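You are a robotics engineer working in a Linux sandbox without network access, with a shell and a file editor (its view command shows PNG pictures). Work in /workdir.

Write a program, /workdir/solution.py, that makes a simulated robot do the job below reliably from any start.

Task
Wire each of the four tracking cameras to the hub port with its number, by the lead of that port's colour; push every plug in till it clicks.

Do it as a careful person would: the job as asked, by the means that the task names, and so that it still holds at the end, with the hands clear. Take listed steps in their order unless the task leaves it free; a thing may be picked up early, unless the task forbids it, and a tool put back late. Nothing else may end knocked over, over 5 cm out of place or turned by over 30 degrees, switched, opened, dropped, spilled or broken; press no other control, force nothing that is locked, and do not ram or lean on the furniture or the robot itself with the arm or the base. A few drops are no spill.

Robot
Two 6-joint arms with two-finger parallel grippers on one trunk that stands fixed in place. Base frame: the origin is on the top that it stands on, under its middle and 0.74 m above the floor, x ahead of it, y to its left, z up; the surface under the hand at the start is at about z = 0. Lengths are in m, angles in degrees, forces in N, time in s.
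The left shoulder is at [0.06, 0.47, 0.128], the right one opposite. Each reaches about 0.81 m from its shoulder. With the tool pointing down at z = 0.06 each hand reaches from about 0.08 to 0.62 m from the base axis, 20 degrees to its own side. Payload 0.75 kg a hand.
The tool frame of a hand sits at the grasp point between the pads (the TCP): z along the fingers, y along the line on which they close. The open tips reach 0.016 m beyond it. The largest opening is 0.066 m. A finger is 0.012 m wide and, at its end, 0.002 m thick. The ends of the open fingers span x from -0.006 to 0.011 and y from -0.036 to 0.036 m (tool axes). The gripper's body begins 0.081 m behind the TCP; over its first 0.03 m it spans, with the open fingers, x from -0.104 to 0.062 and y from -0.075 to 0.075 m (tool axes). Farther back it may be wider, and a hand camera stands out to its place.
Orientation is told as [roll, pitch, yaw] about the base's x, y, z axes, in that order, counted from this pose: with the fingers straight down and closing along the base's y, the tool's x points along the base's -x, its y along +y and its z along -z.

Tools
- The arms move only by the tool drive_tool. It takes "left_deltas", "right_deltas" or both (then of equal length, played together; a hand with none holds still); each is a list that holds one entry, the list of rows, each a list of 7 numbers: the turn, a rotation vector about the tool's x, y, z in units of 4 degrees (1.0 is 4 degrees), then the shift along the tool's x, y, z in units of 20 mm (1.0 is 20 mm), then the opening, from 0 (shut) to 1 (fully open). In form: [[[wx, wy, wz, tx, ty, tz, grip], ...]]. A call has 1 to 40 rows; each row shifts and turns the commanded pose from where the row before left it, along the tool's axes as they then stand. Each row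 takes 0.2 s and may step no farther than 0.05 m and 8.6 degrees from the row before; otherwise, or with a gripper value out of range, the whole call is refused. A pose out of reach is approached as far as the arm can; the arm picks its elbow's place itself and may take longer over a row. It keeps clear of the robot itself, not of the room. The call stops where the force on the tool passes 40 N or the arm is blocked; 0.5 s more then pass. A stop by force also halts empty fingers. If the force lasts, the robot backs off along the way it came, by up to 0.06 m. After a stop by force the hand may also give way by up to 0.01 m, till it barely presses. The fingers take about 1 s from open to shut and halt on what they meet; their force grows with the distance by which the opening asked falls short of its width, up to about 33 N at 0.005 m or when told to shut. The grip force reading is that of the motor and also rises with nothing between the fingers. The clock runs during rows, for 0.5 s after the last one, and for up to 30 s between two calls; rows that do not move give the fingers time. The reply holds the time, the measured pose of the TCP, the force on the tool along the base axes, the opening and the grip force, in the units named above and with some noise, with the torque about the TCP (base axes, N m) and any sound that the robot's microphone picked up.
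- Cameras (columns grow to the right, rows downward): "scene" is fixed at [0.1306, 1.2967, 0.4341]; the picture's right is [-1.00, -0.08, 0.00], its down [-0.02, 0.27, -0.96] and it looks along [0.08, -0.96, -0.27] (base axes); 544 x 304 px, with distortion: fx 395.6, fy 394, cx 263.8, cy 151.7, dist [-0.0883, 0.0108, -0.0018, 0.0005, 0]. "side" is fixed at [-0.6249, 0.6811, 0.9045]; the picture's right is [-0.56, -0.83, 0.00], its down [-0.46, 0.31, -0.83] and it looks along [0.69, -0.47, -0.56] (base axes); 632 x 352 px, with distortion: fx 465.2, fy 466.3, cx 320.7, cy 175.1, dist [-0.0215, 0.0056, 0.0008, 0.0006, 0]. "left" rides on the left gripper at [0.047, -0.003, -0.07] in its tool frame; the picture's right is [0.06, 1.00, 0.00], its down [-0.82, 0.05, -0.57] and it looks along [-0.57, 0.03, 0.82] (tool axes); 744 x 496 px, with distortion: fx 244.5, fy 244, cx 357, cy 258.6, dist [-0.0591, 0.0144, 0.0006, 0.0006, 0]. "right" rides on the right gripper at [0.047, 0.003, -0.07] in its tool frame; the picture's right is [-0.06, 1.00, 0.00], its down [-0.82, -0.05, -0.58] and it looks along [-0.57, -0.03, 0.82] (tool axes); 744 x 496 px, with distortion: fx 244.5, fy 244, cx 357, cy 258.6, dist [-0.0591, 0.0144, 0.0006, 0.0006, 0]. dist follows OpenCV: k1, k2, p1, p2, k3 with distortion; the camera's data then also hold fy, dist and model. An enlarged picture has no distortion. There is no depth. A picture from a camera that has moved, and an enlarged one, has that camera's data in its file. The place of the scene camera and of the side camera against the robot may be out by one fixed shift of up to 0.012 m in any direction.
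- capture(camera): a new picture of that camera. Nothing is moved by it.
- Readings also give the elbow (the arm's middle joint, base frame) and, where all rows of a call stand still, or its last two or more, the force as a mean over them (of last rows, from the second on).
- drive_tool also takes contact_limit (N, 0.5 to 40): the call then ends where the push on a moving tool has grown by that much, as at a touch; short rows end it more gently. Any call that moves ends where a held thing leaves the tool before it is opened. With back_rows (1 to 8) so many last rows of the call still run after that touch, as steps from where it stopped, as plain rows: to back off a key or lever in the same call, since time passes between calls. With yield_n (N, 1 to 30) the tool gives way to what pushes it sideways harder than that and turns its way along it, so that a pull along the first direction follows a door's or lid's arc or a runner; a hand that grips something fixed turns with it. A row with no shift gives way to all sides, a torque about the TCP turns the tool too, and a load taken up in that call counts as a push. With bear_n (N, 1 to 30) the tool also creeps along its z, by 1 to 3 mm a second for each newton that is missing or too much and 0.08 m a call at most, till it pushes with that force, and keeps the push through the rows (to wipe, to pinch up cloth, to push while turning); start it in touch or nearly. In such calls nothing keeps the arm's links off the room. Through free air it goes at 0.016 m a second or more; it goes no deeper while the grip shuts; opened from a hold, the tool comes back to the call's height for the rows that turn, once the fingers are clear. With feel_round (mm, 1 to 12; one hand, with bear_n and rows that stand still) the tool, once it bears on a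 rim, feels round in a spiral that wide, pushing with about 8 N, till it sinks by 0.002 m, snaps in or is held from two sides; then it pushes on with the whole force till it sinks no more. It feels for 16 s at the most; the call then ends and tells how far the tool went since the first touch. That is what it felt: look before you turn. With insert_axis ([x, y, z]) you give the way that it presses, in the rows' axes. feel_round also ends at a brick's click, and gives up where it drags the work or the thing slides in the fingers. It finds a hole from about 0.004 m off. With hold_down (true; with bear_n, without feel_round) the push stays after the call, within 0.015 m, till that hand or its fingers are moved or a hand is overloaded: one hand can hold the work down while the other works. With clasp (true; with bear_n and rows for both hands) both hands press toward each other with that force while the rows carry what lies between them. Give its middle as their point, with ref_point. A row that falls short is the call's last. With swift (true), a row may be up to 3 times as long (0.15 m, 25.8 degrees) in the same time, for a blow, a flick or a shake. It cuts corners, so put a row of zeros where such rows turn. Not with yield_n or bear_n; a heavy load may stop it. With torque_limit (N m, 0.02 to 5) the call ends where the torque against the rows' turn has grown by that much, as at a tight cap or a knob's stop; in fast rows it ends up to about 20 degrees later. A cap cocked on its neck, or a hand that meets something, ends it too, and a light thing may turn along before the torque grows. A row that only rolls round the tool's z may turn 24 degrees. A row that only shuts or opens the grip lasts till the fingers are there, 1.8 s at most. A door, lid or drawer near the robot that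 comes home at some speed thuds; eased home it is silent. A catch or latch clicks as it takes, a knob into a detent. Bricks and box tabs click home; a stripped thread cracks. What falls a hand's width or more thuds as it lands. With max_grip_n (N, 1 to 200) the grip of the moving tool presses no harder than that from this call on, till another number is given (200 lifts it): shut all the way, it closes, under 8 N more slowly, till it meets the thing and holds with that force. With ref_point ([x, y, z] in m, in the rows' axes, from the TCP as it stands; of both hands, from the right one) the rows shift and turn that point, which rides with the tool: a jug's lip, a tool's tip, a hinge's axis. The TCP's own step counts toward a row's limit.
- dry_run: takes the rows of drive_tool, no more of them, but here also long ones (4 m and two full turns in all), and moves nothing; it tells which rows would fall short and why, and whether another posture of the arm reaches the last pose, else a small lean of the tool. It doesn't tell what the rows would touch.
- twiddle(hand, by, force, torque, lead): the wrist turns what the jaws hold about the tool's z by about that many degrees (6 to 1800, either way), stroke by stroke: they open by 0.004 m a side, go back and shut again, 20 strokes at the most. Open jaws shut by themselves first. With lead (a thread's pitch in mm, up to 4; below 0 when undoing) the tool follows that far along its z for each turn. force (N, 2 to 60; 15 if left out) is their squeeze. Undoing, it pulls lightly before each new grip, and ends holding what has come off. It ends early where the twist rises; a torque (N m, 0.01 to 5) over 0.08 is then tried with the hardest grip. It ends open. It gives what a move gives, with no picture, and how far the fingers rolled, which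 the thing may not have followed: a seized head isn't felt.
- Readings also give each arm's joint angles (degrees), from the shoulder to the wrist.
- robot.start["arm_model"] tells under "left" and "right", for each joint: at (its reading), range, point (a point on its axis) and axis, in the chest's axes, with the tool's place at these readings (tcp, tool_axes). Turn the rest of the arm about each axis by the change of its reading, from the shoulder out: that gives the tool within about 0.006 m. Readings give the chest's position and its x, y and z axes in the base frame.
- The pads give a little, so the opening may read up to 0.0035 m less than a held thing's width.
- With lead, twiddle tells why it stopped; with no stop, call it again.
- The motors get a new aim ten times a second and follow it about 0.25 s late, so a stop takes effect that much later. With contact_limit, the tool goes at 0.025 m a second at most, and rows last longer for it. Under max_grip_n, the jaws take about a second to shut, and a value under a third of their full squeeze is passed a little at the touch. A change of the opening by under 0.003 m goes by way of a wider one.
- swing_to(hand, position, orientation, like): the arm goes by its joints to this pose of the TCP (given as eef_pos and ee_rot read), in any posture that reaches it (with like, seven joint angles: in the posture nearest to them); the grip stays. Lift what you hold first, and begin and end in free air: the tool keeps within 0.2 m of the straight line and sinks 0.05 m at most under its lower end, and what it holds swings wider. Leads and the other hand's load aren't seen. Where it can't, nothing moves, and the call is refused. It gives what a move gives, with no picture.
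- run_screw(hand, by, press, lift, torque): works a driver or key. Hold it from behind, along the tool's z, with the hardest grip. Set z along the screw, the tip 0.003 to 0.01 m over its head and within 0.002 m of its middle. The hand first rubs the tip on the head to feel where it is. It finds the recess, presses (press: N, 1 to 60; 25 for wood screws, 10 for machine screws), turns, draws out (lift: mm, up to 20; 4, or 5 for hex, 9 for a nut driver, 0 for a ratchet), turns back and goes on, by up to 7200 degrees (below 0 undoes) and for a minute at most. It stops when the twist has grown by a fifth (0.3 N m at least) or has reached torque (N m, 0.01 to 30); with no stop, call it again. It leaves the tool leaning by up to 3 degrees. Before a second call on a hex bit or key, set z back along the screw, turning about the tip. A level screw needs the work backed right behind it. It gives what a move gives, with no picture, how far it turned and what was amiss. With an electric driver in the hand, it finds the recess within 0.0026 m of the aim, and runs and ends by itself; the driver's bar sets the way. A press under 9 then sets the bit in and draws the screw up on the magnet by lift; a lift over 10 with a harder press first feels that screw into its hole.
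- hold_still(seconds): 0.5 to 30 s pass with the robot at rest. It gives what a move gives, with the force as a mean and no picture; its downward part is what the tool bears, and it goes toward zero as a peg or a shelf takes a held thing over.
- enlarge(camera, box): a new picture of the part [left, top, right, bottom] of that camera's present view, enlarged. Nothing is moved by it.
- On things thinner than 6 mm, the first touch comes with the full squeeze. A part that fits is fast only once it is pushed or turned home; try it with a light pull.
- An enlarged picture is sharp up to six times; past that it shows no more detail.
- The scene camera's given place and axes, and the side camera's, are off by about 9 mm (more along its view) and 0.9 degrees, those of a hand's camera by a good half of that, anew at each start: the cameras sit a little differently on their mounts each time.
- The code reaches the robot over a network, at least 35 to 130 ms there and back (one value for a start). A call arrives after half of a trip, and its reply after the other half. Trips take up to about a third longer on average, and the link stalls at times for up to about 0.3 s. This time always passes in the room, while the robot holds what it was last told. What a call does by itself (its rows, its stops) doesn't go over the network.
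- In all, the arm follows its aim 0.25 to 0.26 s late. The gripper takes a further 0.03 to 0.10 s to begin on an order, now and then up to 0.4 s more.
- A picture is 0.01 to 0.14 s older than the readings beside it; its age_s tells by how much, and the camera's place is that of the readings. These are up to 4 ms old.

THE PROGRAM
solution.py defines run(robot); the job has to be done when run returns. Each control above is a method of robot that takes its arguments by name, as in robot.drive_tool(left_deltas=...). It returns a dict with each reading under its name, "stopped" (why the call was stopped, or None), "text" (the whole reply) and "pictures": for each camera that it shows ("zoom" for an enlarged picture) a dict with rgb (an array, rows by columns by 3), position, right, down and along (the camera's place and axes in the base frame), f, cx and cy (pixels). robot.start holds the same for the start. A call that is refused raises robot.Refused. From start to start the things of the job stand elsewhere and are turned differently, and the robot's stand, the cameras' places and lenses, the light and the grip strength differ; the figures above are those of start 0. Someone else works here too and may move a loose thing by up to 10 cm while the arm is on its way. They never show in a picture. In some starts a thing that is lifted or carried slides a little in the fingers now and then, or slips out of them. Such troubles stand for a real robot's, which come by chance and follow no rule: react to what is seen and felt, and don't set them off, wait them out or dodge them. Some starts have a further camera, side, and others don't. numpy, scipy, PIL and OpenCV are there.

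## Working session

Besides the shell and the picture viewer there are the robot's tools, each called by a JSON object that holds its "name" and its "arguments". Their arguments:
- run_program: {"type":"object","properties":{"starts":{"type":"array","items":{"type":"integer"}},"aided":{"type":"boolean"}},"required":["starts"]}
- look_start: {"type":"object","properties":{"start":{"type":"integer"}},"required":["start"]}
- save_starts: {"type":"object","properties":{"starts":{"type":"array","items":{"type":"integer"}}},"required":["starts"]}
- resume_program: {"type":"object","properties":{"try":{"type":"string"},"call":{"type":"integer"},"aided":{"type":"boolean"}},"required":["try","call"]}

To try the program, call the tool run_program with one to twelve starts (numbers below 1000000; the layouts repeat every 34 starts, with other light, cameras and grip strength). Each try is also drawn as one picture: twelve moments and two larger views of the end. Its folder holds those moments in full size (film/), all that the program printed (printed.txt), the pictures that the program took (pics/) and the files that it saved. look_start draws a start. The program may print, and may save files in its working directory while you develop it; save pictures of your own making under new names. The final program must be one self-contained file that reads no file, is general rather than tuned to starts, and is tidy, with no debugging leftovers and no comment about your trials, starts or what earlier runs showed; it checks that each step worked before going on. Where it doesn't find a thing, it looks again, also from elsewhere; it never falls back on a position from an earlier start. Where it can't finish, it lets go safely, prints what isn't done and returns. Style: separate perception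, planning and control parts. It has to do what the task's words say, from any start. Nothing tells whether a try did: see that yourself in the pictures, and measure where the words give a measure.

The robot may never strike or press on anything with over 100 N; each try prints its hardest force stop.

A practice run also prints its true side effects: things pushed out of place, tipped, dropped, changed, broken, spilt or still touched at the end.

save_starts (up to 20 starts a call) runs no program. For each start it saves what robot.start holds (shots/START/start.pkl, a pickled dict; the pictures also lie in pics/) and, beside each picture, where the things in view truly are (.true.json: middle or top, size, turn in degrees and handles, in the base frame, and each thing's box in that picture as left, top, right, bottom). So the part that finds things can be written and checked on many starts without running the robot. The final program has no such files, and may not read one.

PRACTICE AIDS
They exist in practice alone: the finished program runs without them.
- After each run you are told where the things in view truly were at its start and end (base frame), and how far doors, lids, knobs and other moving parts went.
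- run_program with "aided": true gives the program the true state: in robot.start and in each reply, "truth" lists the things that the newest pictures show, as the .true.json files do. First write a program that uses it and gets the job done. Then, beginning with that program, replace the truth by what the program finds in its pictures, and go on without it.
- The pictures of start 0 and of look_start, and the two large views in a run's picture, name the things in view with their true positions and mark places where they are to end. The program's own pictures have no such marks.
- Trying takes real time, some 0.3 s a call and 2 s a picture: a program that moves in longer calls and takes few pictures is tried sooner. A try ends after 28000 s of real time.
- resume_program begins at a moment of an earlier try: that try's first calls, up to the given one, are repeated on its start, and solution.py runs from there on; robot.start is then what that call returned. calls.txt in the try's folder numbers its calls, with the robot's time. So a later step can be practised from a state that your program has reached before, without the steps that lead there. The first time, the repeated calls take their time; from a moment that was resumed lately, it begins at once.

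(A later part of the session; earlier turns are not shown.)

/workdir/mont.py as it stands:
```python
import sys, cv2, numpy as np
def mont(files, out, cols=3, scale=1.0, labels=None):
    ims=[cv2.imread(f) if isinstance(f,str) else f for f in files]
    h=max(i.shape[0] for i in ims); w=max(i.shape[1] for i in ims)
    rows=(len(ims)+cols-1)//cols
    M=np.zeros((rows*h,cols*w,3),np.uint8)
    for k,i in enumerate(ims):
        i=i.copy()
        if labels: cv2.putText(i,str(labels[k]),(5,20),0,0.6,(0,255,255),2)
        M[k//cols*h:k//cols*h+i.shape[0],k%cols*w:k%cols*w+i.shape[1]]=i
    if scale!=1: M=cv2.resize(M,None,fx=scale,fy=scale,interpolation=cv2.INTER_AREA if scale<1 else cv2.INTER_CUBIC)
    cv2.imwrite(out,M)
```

View /workdir/v/a.png

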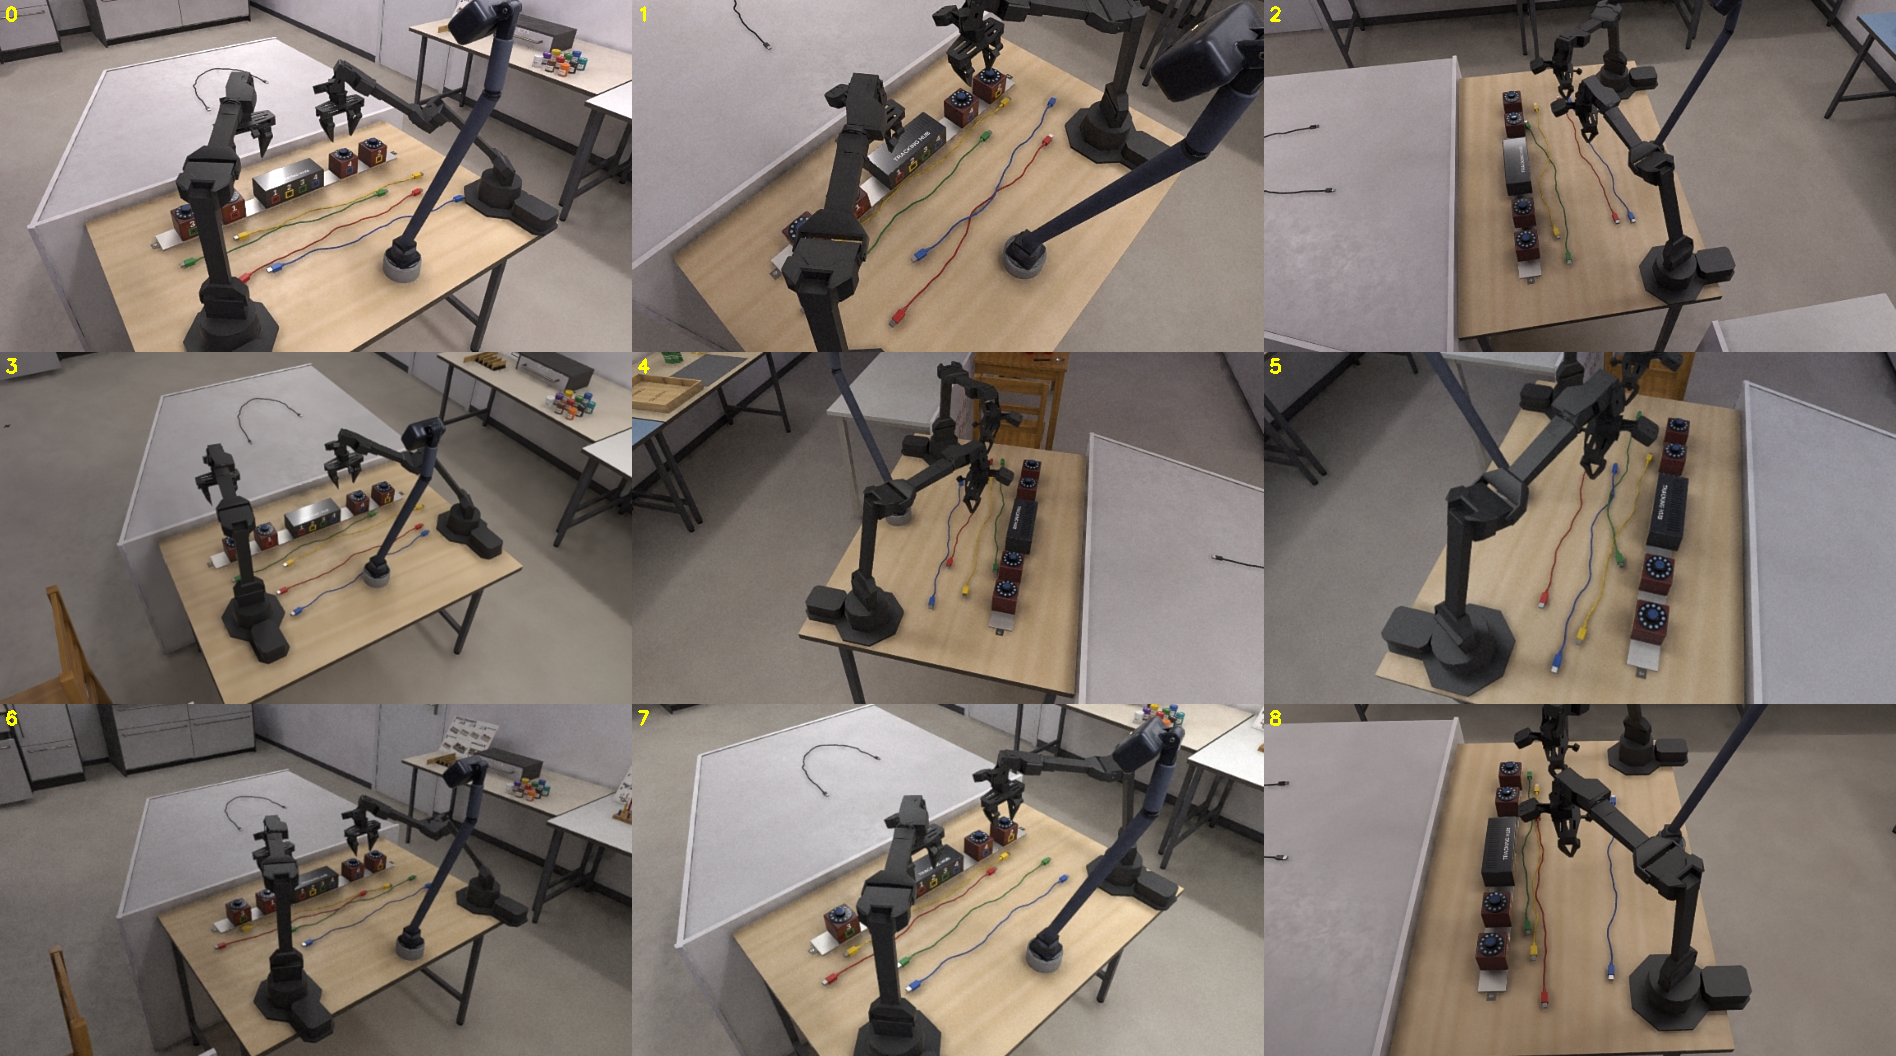

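View /workdir/v/b.png

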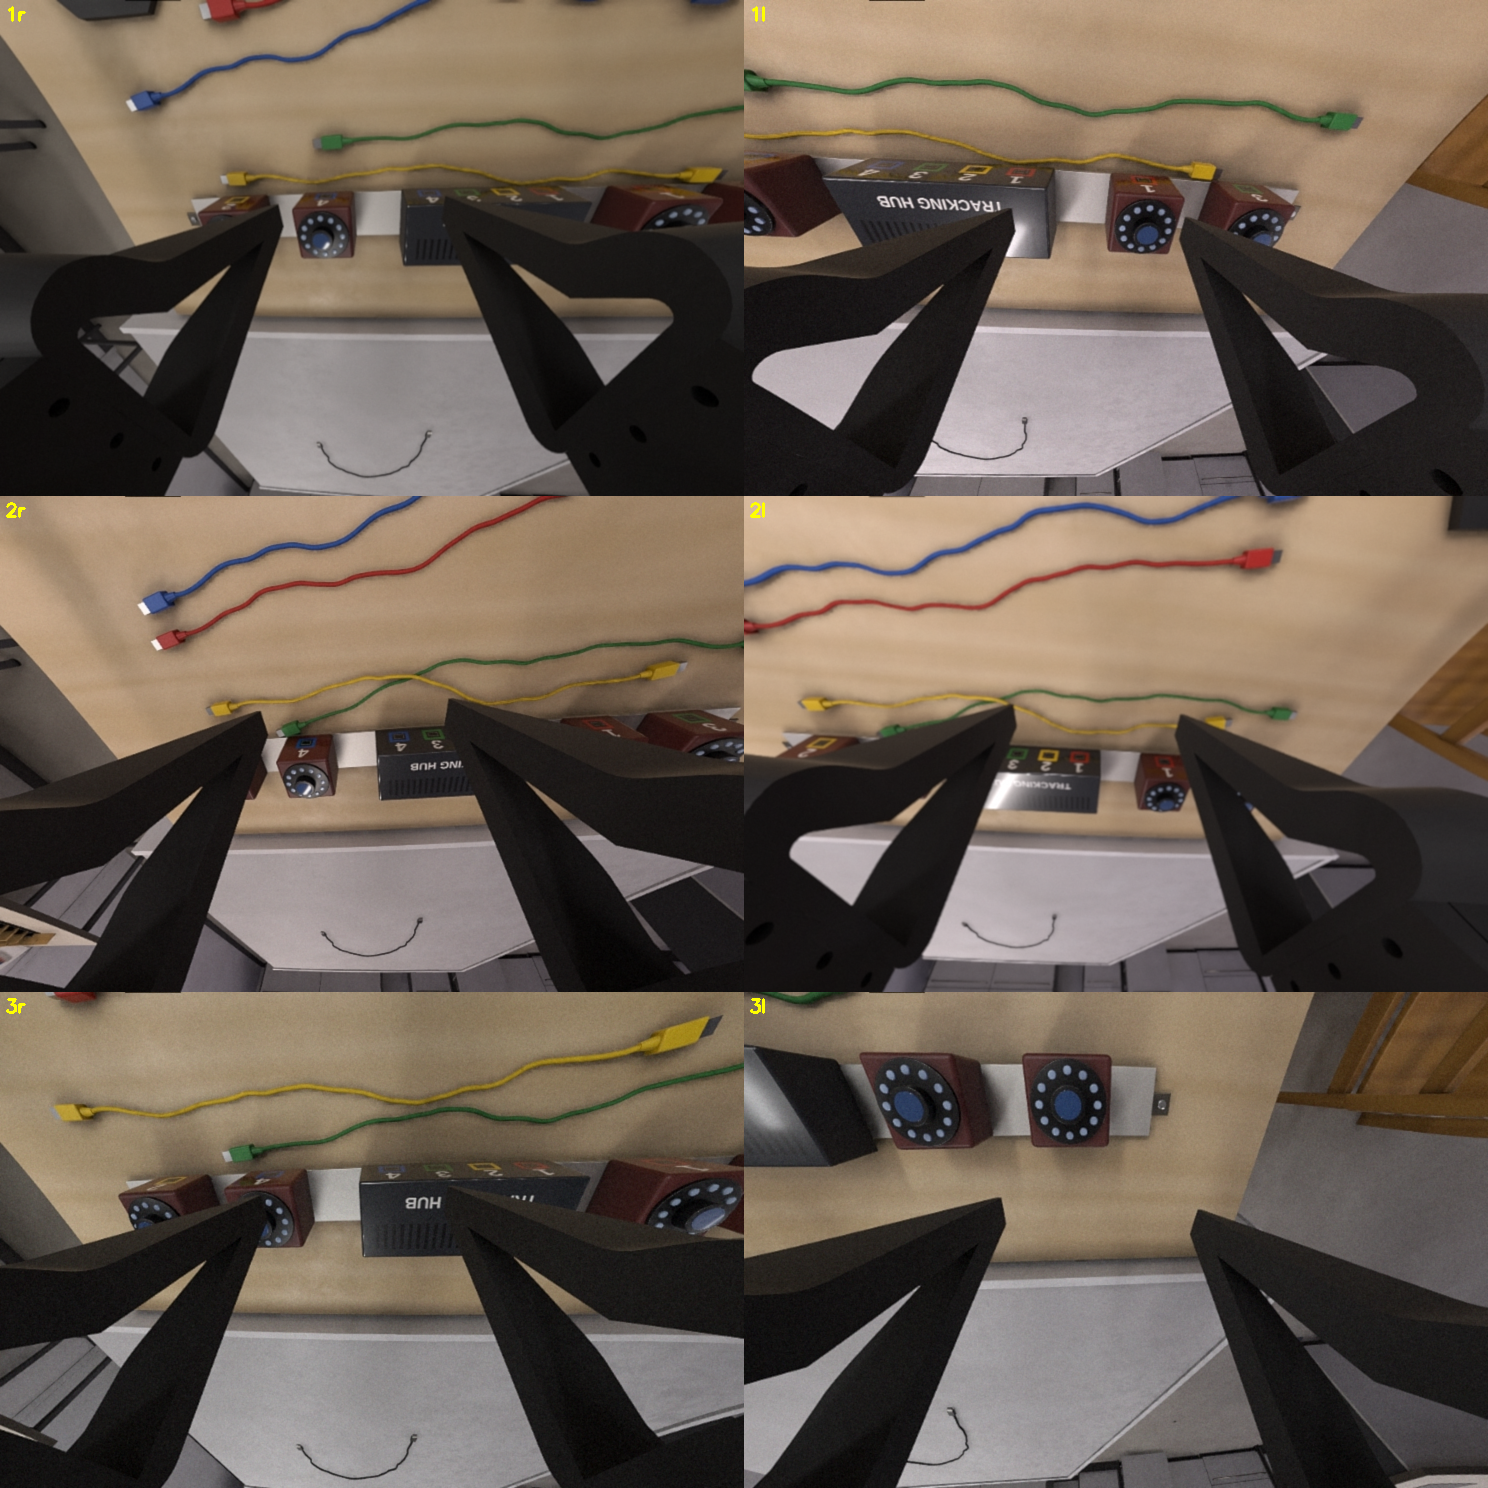

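```bash
cd /workdir; python3 -c "
from mont import *
mont([f'shots/{i}/pics/000_right.png' for i in range(4,20)],'v/a.png',4,0.66,list(range(4,20)))
mont([f'shots/{i}/pics/000_right.png' for i in range(20,36)],'v/b.png',4,0.66,list(range(20,36)))
import json,pickle
for i in range(36):
    t=json.load(open(f'shots/{i}/pics/000_scene.true.json'))['things']
    s=pickle.load(open(f'shots/{i}/start.pkl','rb'))
    print(i,' '.join('%s(%.2f,%.2f,%.3f,%d,%d)'%(x['name'][0],*x['centre'],x['yaw'],x['tilt']) for x in t if 'plug' in x['name']), set(tuple(x['size']) for x in t if 'plug' in x['name']), set(x['name'] for x in t if 'plug' not in x['name'] and 'lead' not in x['name']))
for i in range(36):
    s=pickle.load(open(f'shots/{i}/start.pkl','rb'))
    print(i,s['left_eef_pos'],s['left_ee_rot'],s['right_eef_pos'],s['right_ee_rot'],s['chest position'],s['arm_model']['left']['point'][0],list(s['pictures']), s['pictures']['left']['f'],s['pictures']['left']['rgb'].shape,s['pictures']['scene']['position'])
"
```

```text
0 b(0.19,0.28,0.008,-3,90) b(0.13,-0.36,0.008,174,90) r(0.20,0.37,0.008,14,90) r(0.23,-0.27,0.008,-178,90) g(0.34,0.47,0.008,-4,90) g(0.29,-0.17,0.008,176,90) y(0.35,0.30,0.008,-5,90) y(0.30,-0.34,0.008,175,90) {(0.017, 0.015, 0.053)} set()
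1 b(0.19,0.16,0.008,-10,90) b(0.24,-0.48,0.008,-169,90) r(0.12,0.30,0.008,3,90) r(0.17,-0.34,0.008,-177,90) g(0.29,0.41,0.008,1,90) g(0.31,-0.23,0.008,-179,90) y(0.37,0.26,0.008,-1,90) y(0.35,-0.38,0.008,179,90) {(0.017, 0.015, 0.053)} set()
2 b(0.14,0.24,0.008,11,90) b(0.27,-0.39,0.008,-169,90) r(0.20,0.23,0.008,10,90) r(0.31,-0.40,0.008,-170,90) g(0.38,0.36,0.008,0,90) g(0.46,-0.27,0.008,-165,90) y(0.41,0.26,0.008,11,90) y(0.42,-0.37,0.008,-176,90) {(0.017, 0.015, 0.053)} set()
3 b(0.00,0.33,0.008,9,90) b(0.10,-0.31,0.008,-171,90) r(0.11,0.33,0.008,3,90) r(0.14,-0.31,0.008,-177,90) g(0.24,0.45,0.008,6,90) g(0.30,-0.19,0.008,-174,90) y(0.22,0.25,0.008,9,90) y(0.24,-0.39,0.008,179,90) {(0.017, 0.015, 0.053)} set()
4 b(0.19,0.27,0.008,4,90) b(0.24,-0.37,0.008,-176,90) r(0.28,0.45,0.008,-3,90) r(0.25,-0.19,0.008,177,90) g(0.33,0.46,0.008,9,90) g(0.41,-0.18,0.008,-173,90) y(0.30,0.34,0.008,12,90) y(0.33,-0.30,0.008,-180,90) {(0.017, 0.015, 0.053)} set()
5 b(0.29,0.18,0.008,5,87) b(0.27,-0.45,0.008,178,90) r(0.20,0.33,0.008,-1,90) r(0.20,-0.31,0.008,179,90) g(0.32,0.48,0.008,0,90) g(0.36,-0.15,0.008,-156,88) y(0.39,0.26,0.008,-7,90) y(0.31,-0.38,0.008,173,90) {(0.017, 0.015, 0.053)} set()
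6 b(0.24,0.27,0.008,2,90) b(0.26,-0.37,0.008,-178,90) r(0.41,0.54,0.008,-5,90) r(0.38,-0.10,0.008,-172,88) g(0.34,0.28,0.008,-4,90) g(0.35,-0.36,0.008,-178,90) y(0.45,0.42,0.008,-7,90) y(0.37,-0.22,0.008,169,90) {(0.017, 0.015, 0.053)} set()
7 b(0.17,0.33,0.008,0,90) b(0.17,-0.31,0.008,-180,90) r(0.34,0.48,0.008,2,90) r(0.36,-0.16,0.008,-178,90) g(0.25,0.30,0.008,2,90) g(0.27,-0.34,0.008,-178,90) y(0.38,0.39,0.008,1,90) y(0.39,-0.25,0.008,-179,90) {(0.017, 0.015, 0.053)} set()
8 b(0.21,0.41,0.008,-4,90) b(0.16,-0.23,0.008,176,90) r(0.38,0.48,0.008,3,90) r(0.42,-0.16,0.008,-177,90) g(0.43,0.27,0.008,7,90) g(0.45,-0.37,0.008,-178,90) y(0.41,0.35,0.008,1,90) y(0.42,-0.29,0.008,-180,90) {(0.017, 0.015, 0.053)} set()
9 b(0.17,0.36,0.008,-2,90) b(0.14,-0.28,0.008,178,90) r(0.23,0.42,0.008,13,90) r(0.36,-0.20,0.008,-152,90) g(0.29,0.27,0.008,-7,88) g(0.25,-0.38,0.008,176,90) y(0.32,0.37,0.008,5,90) y(0.33,-0.26,0.008,-165,90) {(0.017, 0.015, 0.053)} set()
10 b(0.10,0.32,0.008,5,90) b(0.16,-0.33,0.008,-175,90) r(0.15,0.25,0.008,9,90) r(0.25,-0.37,0.008,177,90) g(0.27,0.36,0.008,-6,90) g(0.20,-0.27,0.008,178,90) y(0.37,0.22,0.008,-3,90) y(0.34,-0.42,0.008,177,90) {(0.017, 0.015, 0.053)} set()
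11 b(0.33,0.40,0.008,-3,90) b(0.25,-0.24,0.008,160,90) r(0.25,0.20,0.008,-1,90) r(0.33,-0.43,0.008,-173,90) g(0.43,0.41,0.008,2,90) g(0.36,-0.22,0.008,171,90) y(0.40,0.23,0.008,20,90) y(0.43,-0.40,0.008,-176,90) {(0.017, 0.015, 0.053)} set()
12 b(0.11,0.29,0.008,3,90) b(0.15,-0.36,0.008,-177,90) r(0.32,0.45,0.008,-2,90) r(0.30,-0.20,0.008,178,90) g(0.25,0.34,0.008,1,90) g(0.27,-0.30,0.008,-179,90) y(0.32,0.26,0.010,11,94) y(0.40,-0.38,0.008,-169,90) {(0.017, 0.015, 0.053)} set()
13 b(0.19,0.24,0.008,-1,90) b(0.23,-0.39,0.008,167,90) r(0.27,0.29,0.008,-7,90) r(0.19,-0.34,0.008,174,90) g(0.36,0.47,0.008,8,90) g(0.40,-0.17,0.008,171,90) y(0.45,0.23,0.008,1,90) y(0.47,-0.41,0.008,-178,90) {(0.017, 0.015, 0.053)} set()
14 b(0.07,0.34,0.008,10,90) b(0.18,-0.29,0.008,-170,90) r(0.15,0.27,0.008,7,90) r(0.23,-0.37,0.008,-173,90) g(0.23,0.34,0.008,4,90) g(0.27,-0.30,0.008,-176,90) y(0.29,0.30,0.008,6,90) y(0.36,-0.34,0.008,-174,90) {(0.017, 0.015, 0.053)} set()
15 b(0.29,0.26,0.008,-17,89) b(0.24,-0.37,0.008,173,90) r(0.35,0.47,0.008,-4,90) r(0.30,-0.17,0.008,-177,90) g(0.27,0.34,0.008,5,90) g(0.38,-0.27,0.008,170,90) y(0.32,0.34,0.008,5,90) y(0.33,-0.28,0.008,-149,90) {(0.017, 0.015, 0.053)} set()
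16 b(0.19,0.39,0.008,3,90) b(0.22,-0.26,0.008,-177,90) r(0.26,0.46,0.008,1,90) r(0.27,-0.18,0.008,-179,90) g(0.33,0.49,0.008,7,90) g(0.41,-0.15,0.008,-165,90) y(0.37,0.36,0.008,10,90) y(0.43,-0.28,0.008,-174,90) {(0.017, 0.015, 0.053)} set()
17 b(0.22,0.28,0.008,-6,90) b(0.15,-0.35,0.008,174,90) r(0.26,0.41,0.008,8,90) r(0.35,-0.23,0.008,-172,90) g(0.47,0.42,0.008,-5,90) g(0.42,-0.22,0.008,175,90) y(0.43,0.17,0.008,-7,90) y(0.35,-0.47,0.008,173,90) {(0.017, 0.015, 0.053)} set()
18 b(0.29,0.27,0.008,1,90) b(0.30,-0.38,0.008,-179,90) r(0.27,0.49,0.008,-1,90) r(0.26,-0.15,0.008,179,90) g(0.47,0.39,0.008,-2,90) g(0.45,-0.25,0.008,178,90) y(0.35,0.37,0.008,5,90) y(0.40,-0.27,0.008,-175,90) {(0.017, 0.015, 0.053)} set()
19 b(0.20,0.27,0.009,-77,89) b(0.15,-0.36,0.009,-3,90) r(0.18,0.40,0.008,-7,90) r(0.18,-0.24,0.008,174,90) g(0.30,0.49,0.008,6,90) g(0.35,-0.15,0.008,-177,90) y(0.32,0.22,0.008,3,90) y(0.28,-0.42,0.008,175,90) {(0.017, 0.015, 0.053)} set()
20 b(0.20,0.24,0.008,3,90) b(0.24,-0.40,0.008,-177,90) r(0.39,0.40,0.008,-1,90) r(0.26,-0.21,0.008,169,90) g(0.34,0.30,0.008,-8,90) g(0.27,-0.33,0.008,175,90) y(0.42,0.25,0.008,-7,90) y(0.34,-0.39,0.008,173,90) {(0.017, 0.015, 0.053)} set()
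21 b(0.15,0.21,0.008,11,90) b(0.27,-0.42,0.008,-169,90) r(0.38,0.44,0.008,-3,90) r(0.34,-0.20,0.008,177,90) g(0.32,0.31,0.008,-2,90) g(0.30,-0.33,0.008,178,90) y(0.40,0.27,0.008,-2,90) y(0.38,-0.37,0.008,178,90) {(0.017, 0.015, 0.053)} set()
22 b(0.14,0.26,0.008,7,90) b(0.21,-0.38,0.008,-173,90) r(0.29,0.46,0.008,-3,90) r(0.22,-0.17,0.008,173,90) g(0.22,0.41,0.008,7,90) g(0.30,-0.23,0.012,-173,90) y(0.34,0.27,0.008,-6,90) y(0.28,-0.37,0.008,174,90) {(0.017, 0.015, 0.053)} set()
23 b(0.36,0.20,0.008,-4,90) b(0.26,-0.43,0.008,169,90) r(0.16,0.35,0.008,5,90) r(0.21,-0.29,0.008,-175,90) g(0.33,0.40,0.008,-4,90) g(0.30,-0.24,0.011,-177,95) y(0.27,0.33,0.008,12,90) y(0.26,-0.31,0.008,176,90) {(0.017, 0.015, 0.053)} set()
24 b(0.26,0.17,0.008,5,90) b(0.17,-0.46,0.008,172,90) r(0.18,0.39,0.008,-8,90) r(0.09,-0.24,0.008,172,90) g(0.20,0.27,0.008,2,90) g(0.26,-0.36,0.008,-166,88) y(0.31,0.33,0.008,-1,90) y(0.28,-0.31,0.008,177,90) {(0.017, 0.015, 0.053)} set()
25 b(0.17,0.38,0.008,5,90) b(0.22,-0.27,0.008,-175,90) r(0.19,0.49,0.008,9,90) r(0.30,-0.14,0.008,-171,90) g(0.34,0.53,0.008,7,90) g(0.44,-0.10,0.008,-179,90) y(0.41,0.38,0.008,8,90) y(0.37,-0.25,0.008,176,90) {(0.017, 0.015, 0.053)} set()
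26 b(0.10,0.30,0.008,-2,90) b(0.08,-0.34,0.008,178,90) r(0.23,0.50,0.008,-3,90) r(0.19,-0.14,0.008,177,90) g(0.33,0.28,0.008,-3,90) g(0.30,-0.36,0.008,177,90) y(0.29,0.39,0.008,-4,90) y(0.24,-0.25,0.008,176,90) {(0.017, 0.015, 0.053)} set()
27 b(0.13,0.36,0.008,0,90) b(0.12,-0.28,0.008,180,90) r(0.24,0.42,0.008,0,90) r(0.24,-0.22,0.008,180,90) g(0.32,0.40,0.008,3,90) g(0.36,-0.24,0.008,-177,90) y(0.40,0.34,0.008,1,90) y(0.41,-0.30,0.008,-179,90) {(0.017, 0.015, 0.053)} set()
28 b(0.34,0.21,0.008,12,90) b(0.23,-0.41,0.008,165,90) r(0.26,0.48,0.008,-4,90) r(0.22,-0.16,0.008,176,90) g(0.38,0.42,0.008,-1,90) g(0.35,-0.22,0.008,178,90) y(0.31,0.30,0.008,-1,90) y(0.29,-0.32,0.008,159,90) {(0.017, 0.015, 0.053)} set()
29 b(0.25,0.20,0.008,1,90) b(0.26,-0.45,0.008,-179,90) r(0.29,0.23,0.008,4,90) r(0.41,-0.39,0.008,-180,90) g(0.39,0.43,0.008,-7,90) g(0.32,-0.20,0.008,146,87) y(0.39,0.28,0.008,-3,88) y(0.37,-0.36,0.008,173,90) {(0.017, 0.015, 0.053)} set()
30 b(0.18,0.32,0.008,-5,90) b(0.12,-0.32,0.008,175,90) r(0.23,0.37,0.008,-3,90) r(0.20,-0.27,0.008,177,90) g(0.27,0.36,0.008,11,90) g(0.41,-0.27,0.008,-168,90) y(0.35,0.36,0.008,3,90) y(0.33,-0.27,0.008,-175,90) {(0.017, 0.015, 0.053)} set()
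31 b(0.20,0.14,0.008,6,90) b(0.27,-0.50,0.008,-174,90) r(0.30,0.38,0.008,11,90) r(0.42,-0.23,0.008,175,90) g(0.33,0.23,0.012,-8,92) g(0.27,-0.41,0.008,176,90) y(0.38,0.35,0.008,1,90) y(0.36,-0.29,0.008,179,90) {(0.017, 0.015, 0.053)} set()
32 b(0.29,0.13,0.008,2,90) b(0.31,-0.51,0.008,180,90) r(0.20,0.21,0.008,4,90) r(0.24,-0.43,0.008,-176,90) g(0.22,0.39,0.008,8,90) g(0.28,-0.25,0.008,180,90) y(0.30,0.35,0.008,9,90) y(0.41,-0.28,0.008,-171,90) {(0.017, 0.015, 0.053)} set()
33 b(0.19,0.25,0.008,6,90) b(0.20,-0.38,0.008,175,90) r(0.28,0.47,0.008,-4,90) r(0.20,-0.17,0.008,172,90) g(0.39,0.30,0.008,-8,90) g(0.37,-0.33,0.008,178,90) y(0.41,0.22,0.008,-20,88) y(0.32,-0.41,0.008,173,90) {(0.017, 0.015, 0.053)} set()
34 b(0.19,0.28,0.008,-3,90) b(0.13,-0.36,0.008,174,90) r(0.20,0.37,0.008,14,90) r(0.23,-0.27,0.008,-178,90) g(0.34,0.47,0.008,-4,90) g(0.29,-0.17,0.008,176,90) y(0.35,0.30,0.008,-5,90) y(0.30,-0.34,0.008,175,90) {(0.017, 0.015, 0.053)} set()
35 b(0.19,0.16,0.008,-10,90) b(0.24,-0.48,0.008,-169,90) r(0.12,0.30,0.008,3,90) r(0.17,-0.34,0.008,-177,90) g(0.29,0.41,0.008,1,90) g(0.31,-0.23,0.008,-179,90) y(0.37,0.26,0.008,-1,90) y(0.35,-0.38,0.008,179,90) {(0.017, 0.015, 0.053)} set()
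0 [0.319, 0.2714, 0.2935] [0.7, 0.8, -0.2] [0.349, -0.0456, 0.2434] [-1.0, 0.7, 0.5] [-0.0001, 0.0002, 0.128] [0.06, 0.47, -0.048] ['scene', 'right', 'left', 'side'] 244.5 (496, 744, 3) [0.1306 1.2967 0.4341]
1 [0.3301, 0.1257, 0.2457] [0.9, 0.8, -0.2] [0.3071, -0.175, 0.2827] [-0.8, 0.7, 0.3] [0.0001, -0.0, 0.1279] [0.06, 0.47, -0.048] ['scene', 'right', 'left', 'side'] 244.5 (496, 744, 3) [ 0.0857 -0.9357  0.4775]
2 [0.2802, 0.0691, 0.275] [1.0, 0.6, -0.4] [0.3188, -0.1512, 0.2795] [-0.9, 0.7, 0.4] [0.0, 0.0001, 0.128] [0.06, 0.47, -0.048] ['scene', 'right', 'left', 'side'] 244.5 (496, 744, 3) [ 0.0953 -0.8668  0.4047]
3 [0.3905, 0.4273, 0.2704] [0.3, 1.0, 0.0] [0.2864, -0.0212, 0.2441] [-1.1, 0.7, 0.6] [0.0, -0.0, 0.1281] [0.06, 0.47, -0.048] ['scene', 'right', 'left', 'side'] 244.5 (496, 744, 3) [0.1492 0.9439 0.3681]
4 [0.3112, 0.1674, 0.2746] [0.8, 0.8, -0.3] [0.3221, -0.1434, 0.2454] [-1.0, 0.8, 0.3] [-0.0002, 0.0001, 0.1279] [0.06, 0.47, -0.048] ['scene', 'right', 'left', 'side'] 244.5 (496, 744, 3) [0.0262 0.9238 0.3858]
5 [0.3002, 0.188, 0.2855] [0.9, 0.8, -0.2] [0.2766, -0.0796, 0.2789] [-1.0, 0.5, 0.4] [-0.0001, 0.0001, 0.1279] [0.06, 0.47, -0.048] ['scene', 'right', 'left', 'side'] 244.5 (496, 744, 3) [0.0616 0.9211 0.4734]
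6 [0.3797, 0.3147, 0.2462] [0.6, 1.0, -0.2] [0.3472, -0.0562, 0.2441] [-1.1, 0.7, 0.6] [-0.0, -0.0, 0.128] [0.06, 0.47, -0.048] ['scene', 'right', 'left', 'side'] 244.5 (496, 744, 3) [0.0677 0.9725 0.5059]
7 [0.304, 0.1815, 0.2459] [0.9, 0.7, -0.2] [0.3202, -0.1471, 0.2453] [-0.9, 0.8, 0.5] [-0.0001, -0.0001, 0.1279] [0.06, 0.47, -0.048] ['scene', 'right', 'left', 'side'] 244.5 (496, 744, 3) [ 0.0766 -0.8111  0.4008]
8 [0.3091, 0.1715, 0.2455] [0.9, 0.9, -0.1] [0.3369, -0.1011, 0.2445] [-1.0, 0.8, 0.7] [0.0001, 0.0, 0.1279] [0.06, 0.47, -0.048] ['scene', 'right', 'left', 'side'] 244.5 (496, 744, 3) [0.1168 0.9741 0.3518]
9 [0.3233, 0.1428, 0.245] [1.0, 0.8, -0.3] [0.328, -0.1287, 0.2453] [-0.9, 0.6, 0.4] [-0.0, 0.0, 0.128] [0.06, 0.47, -0.048] ['scene', 'right', 'left', 'side'] 244.5 (496, 744, 3) [0.1328 0.8843 0.4142]
10 [0.3165, 0.1577, 0.2726] [0.9, 0.8, -0.2] [0.3392, -0.0932, 0.2444] [-1.0, 0.8, 0.4] [0.0, -0.0002, 0.128] [0.06, 0.47, -0.048] ['scene', 'right', 'left', 'side'] 244.5 (496, 744, 3) [0.3468 0.8401 0.4374]
11 [0.3407, 0.0918, 0.244] [1.1, 0.8, -0.4] [0.3139, -0.161, 0.2463] [-0.8, 0.8, 0.4] [-0.0001, 0.0002, 0.1279] [0.06, 0.47, -0.048] ['scene', 'right', 'left', 'side'] 244.5 (496, 744, 3) [ 0.0823 -0.8855  0.477 ]
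12 [0.3016, 0.185, 0.2462] [0.9, 0.7, -0.1] [0.3277, -0.1291, 0.2453] [-0.9, 0.8, 0.5] [-0.0001, 0.0001, 0.128] [0.06, 0.47, -0.048] ['scene', 'right', 'left', 'side'] 244.5 (496, 744, 3) [-0.3804  0.6786  0.4911]
13 [0.3281, 0.1303, 0.245] [1.0, 0.8, -0.4] [0.3295, -0.1245, 0.2653] [-1.0, 0.8, 0.4] [-0.0001, 0.0001, 0.1281] [0.06, 0.47, -0.048] ['scene', 'right', 'left', 'side'] 244.5 (496, 744, 3) [0.2232 0.9449 0.485 ]
14 [0.3438, 0.0772, 0.2436] [1.0, 0.8, -0.5] [0.2995, -0.1877, 0.2459] [-1.0, 0.7, 0.3] [0.0, -0.0003, 0.1281] [0.06, 0.47, -0.048] ['scene', 'right', 'left', 'side'] 244.5 (496, 744, 3) [-0.2245  0.718   0.3871]
15 [0.3171, 0.156, 0.2458] [0.9, 0.8, -0.2] [0.3314, -0.12, 0.2451] [-0.9, 0.6, 0.3] [-0.0001, -0.0001, 0.1279] [0.06, 0.47, -0.048] ['scene', 'right', 'left', 'side'] 244.5 (496, 744, 3) [-0.0249 -1.1709  0.4804]
16 [0.3099, 0.171, 0.2821] [1.0, 0.8, -0.2] [0.2812, -0.0592, 0.2784] [-1.1, 0.7, 0.5] [-0.0001, -0.0001, 0.128] [0.06, 0.47, -0.048] ['scene', 'right', 'left', 'side'] 244.5 (496, 744, 3) [0.0457 0.9182 0.5102]
17 [0.2825, 0.06, 0.2847] [1.1, 0.6, -0.4] [0.3006, -0.1861, 0.246] [-0.9, 0.7, 0.3] [0.0001, 0.0, 0.1281] [0.06, 0.47, -0.048] ['scene', 'right', 'left', 'side'] 244.5 (496, 744, 3) [0.259  0.9256 0.4125]
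18 [0.3333, 0.2525, 0.2463] [0.7, 0.9, -0.2] [0.3426, -0.0797, 0.2444] [-1.0, 0.8, 0.6] [0.0002, -0.0001, 0.128] [0.06, 0.47, -0.048] ['scene', 'right', 'left', 'side'] 244.5 (496, 744, 3) [ 0.2373 -0.8504  0.3627]
19 [0.3278, 0.1314, 0.2451] [0.9, 0.8, -0.3] [0.3332, -0.1126, 0.2446] [-1.0, 0.8, 0.4] [0.0002, -0.0, 0.1278] [0.06, 0.47, -0.048] ['scene', 'right', 'left', 'side'] 244.5 (496, 744, 3) [0.272  0.9345 0.5129]
20 [0.3179, 0.1557, 0.246] [0.9, 0.7, -0.3] [0.3359, -0.1055, 0.2451] [-0.8, 0.7, 0.6] [0.0001, 0.0001, 0.128] [0.06, 0.47, -0.048] ['scene', 'right', 'left', 'side'] 244.5 (496, 744, 3) [0.0929 0.8818 0.3271]
21 [0.3246, 0.1393, 0.2458] [0.9, 0.7, -0.3] [0.2756, -0.0831, 0.2697] [-1.0, 0.5, 0.4] [0.0, 0.0, 0.128] [0.06, 0.47, -0.048] ['scene', 'right', 'left', 'side'] 244.5 (496, 744, 3) [ 0.26   -0.8671  0.5069]
22 [0.2991, 0.1899, 0.2677] [0.8, 0.7, -0.1] [0.2775, -0.0751, 0.2798] [-1.0, 0.5, 0.4] [-0.0, 0.0, 0.128] [0.06, 0.47, -0.048] ['scene', 'right', 'left', 'side'] 244.5 (496, 744, 3) [0.1953 0.9087 0.471 ]
23 [0.2997, 0.1886, 0.2463] [0.9, 0.8, -0.2] [0.322, -0.1433, 0.2454] [-0.9, 0.8, 0.4] [0.0002, -0.0, 0.1283] [0.06, 0.47, -0.048] ['scene', 'right', 'left', 'side'] 244.5 (496, 744, 3) [0.2329 0.8858 0.3606]
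24 [0.2662, 0.1143, 0.2905] [1.0, 0.6, -0.2] [0.3266, -0.1317, 0.2453] [-0.9, 0.8, 0.4] [0.0, 0.0002, 0.1282] [0.06, 0.47, -0.048] ['scene', 'right', 'left', 'side'] 244.5 (496, 744, 3) [0.1826 0.8558 0.417 ]
25 [0.3038, 0.1819, 0.2463] [0.9, 0.7, -0.1] [0.2771, -0.0788, 0.2755] [-1.0, 0.6, 0.5] [0.0001, -0.0, 0.1279] [0.06, 0.47, -0.048] ['scene', 'right', 'left', 'side'] 244.5 (496, 744, 3) [ 0.2003 -0.7598  0.3746]
26 [0.3601, 0.2988, 0.246] [0.6, 1.0, -0.1] [0.286, -0.0176, 0.2435] [-1.2, 0.7, 0.6] [-0.0, -0.0001, 0.1281] [0.06, 0.47, -0.048] ['scene', 'right', 'left', 'side'] 244.5 (496, 744, 3) [0.1822 0.9721 0.4185]
27 [0.3293, 0.1272, 0.2448] [1.0, 0.8, -0.3] [0.3309, -0.1211, 0.245] [-1.0, 0.7, 0.4] [0.0001, 0.0001, 0.1281] [0.06, 0.47, -0.048] ['scene', 'right', 'left', 'side'] 244.5 (496, 744, 3) [ 0.1526 -0.7982  0.4436]
28 [0.3202, 0.1498, 0.2459] [0.8, 0.7, -0.3] [0.3405, -0.0874, 0.2439] [-1.1, 0.9, 0.4] [-0.0002, -0.0, 0.1281] [0.06, 0.47, -0.048] ['scene', 'right', 'left', 'side'] 244.5 (496, 744, 3) [ 0.1776 -0.8856  0.3471]
29 [0.3038, 0.1814, 0.246] [0.9, 0.8, -0.3] [0.3333, -0.1145, 0.2452] [-0.8, 0.7, 0.5] [-0.0, 0.0, 0.1279] [0.06, 0.47, -0.048] ['scene', 'right', 'left', 'side'] 244.5 (496, 744, 3) [ 0.1885 -0.9219  0.4793]
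30 [0.3229, 0.1442, 0.2453] [1.0, 0.8, -0.2] [0.3296, -0.1245, 0.245] [-0.9, 0.8, 0.5] [-0.0, -0.0001, 0.1281] [0.06, 0.47, -0.048] ['scene', 'right', 'left', 'side'] 244.5 (496, 744, 3) [0.1678 0.8418 0.4798]
31 [0.2782, 0.0779, 0.2684] [1.1, 0.6, -0.3] [0.3188, -0.1502, 0.2461] [-0.8, 0.8, 0.3] [0.0, -0.0001, 0.1282] [0.06, 0.47, -0.048] ['scene', 'right', 'left', 'side'] 244.5 (496, 744, 3) [0.2595 0.8172 0.5173]
32 [0.3447, 0.0734, 0.2442] [1.0, 0.8, -0.4] [0.311, -0.1671, 0.2461] [-0.9, 0.7, 0.3] [0.0001, -0.0, 0.1279] [0.06, 0.47, -0.048] ['scene', 'right', 'left', 'side'] 244.5 (496, 744, 3) [ 0.1283 -0.9546  0.469 ]
33 [0.3225, 0.1445, 0.2455] [1.0, 0.8, -0.3] [0.3258, -0.1342, 0.245] [-1.0, 0.8, 0.3] [-0.0001, -0.0001, 0.1279] [0.06, 0.47, -0.048] ['scene', 'right', 'left', 'side'] 244.5 (496, 744, 3) [0.0809 0.9193 0.4393]
34 [0.3482, 0.2312, 0.2458] [0.8, 0.9, -0.2] [0.3402, -0.0904, 0.2446] [-1.0, 0.8, 0.5] [0.0001, 0.0, 0.1281] [0.06, 0.47, -0.048] ['scene', 'right', 'left', 'side'] 244.5 (496, 744, 3) [0.1268 0.9587 0.3236]
35 [0.3406, 0.0925, 0.2447] [0.9, 0.8, -0.3] [0.2943, -0.1968, 0.2893] [-0.7, 0.7, 0.3] [-0.0001, 0.0001, 0.128] [0.06, 0.47, -0.048] ['scene', 'right', 'left', 'side'] 244.5 (496, 744, 3) [ 0.1565 -0.97    0.3444]
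```

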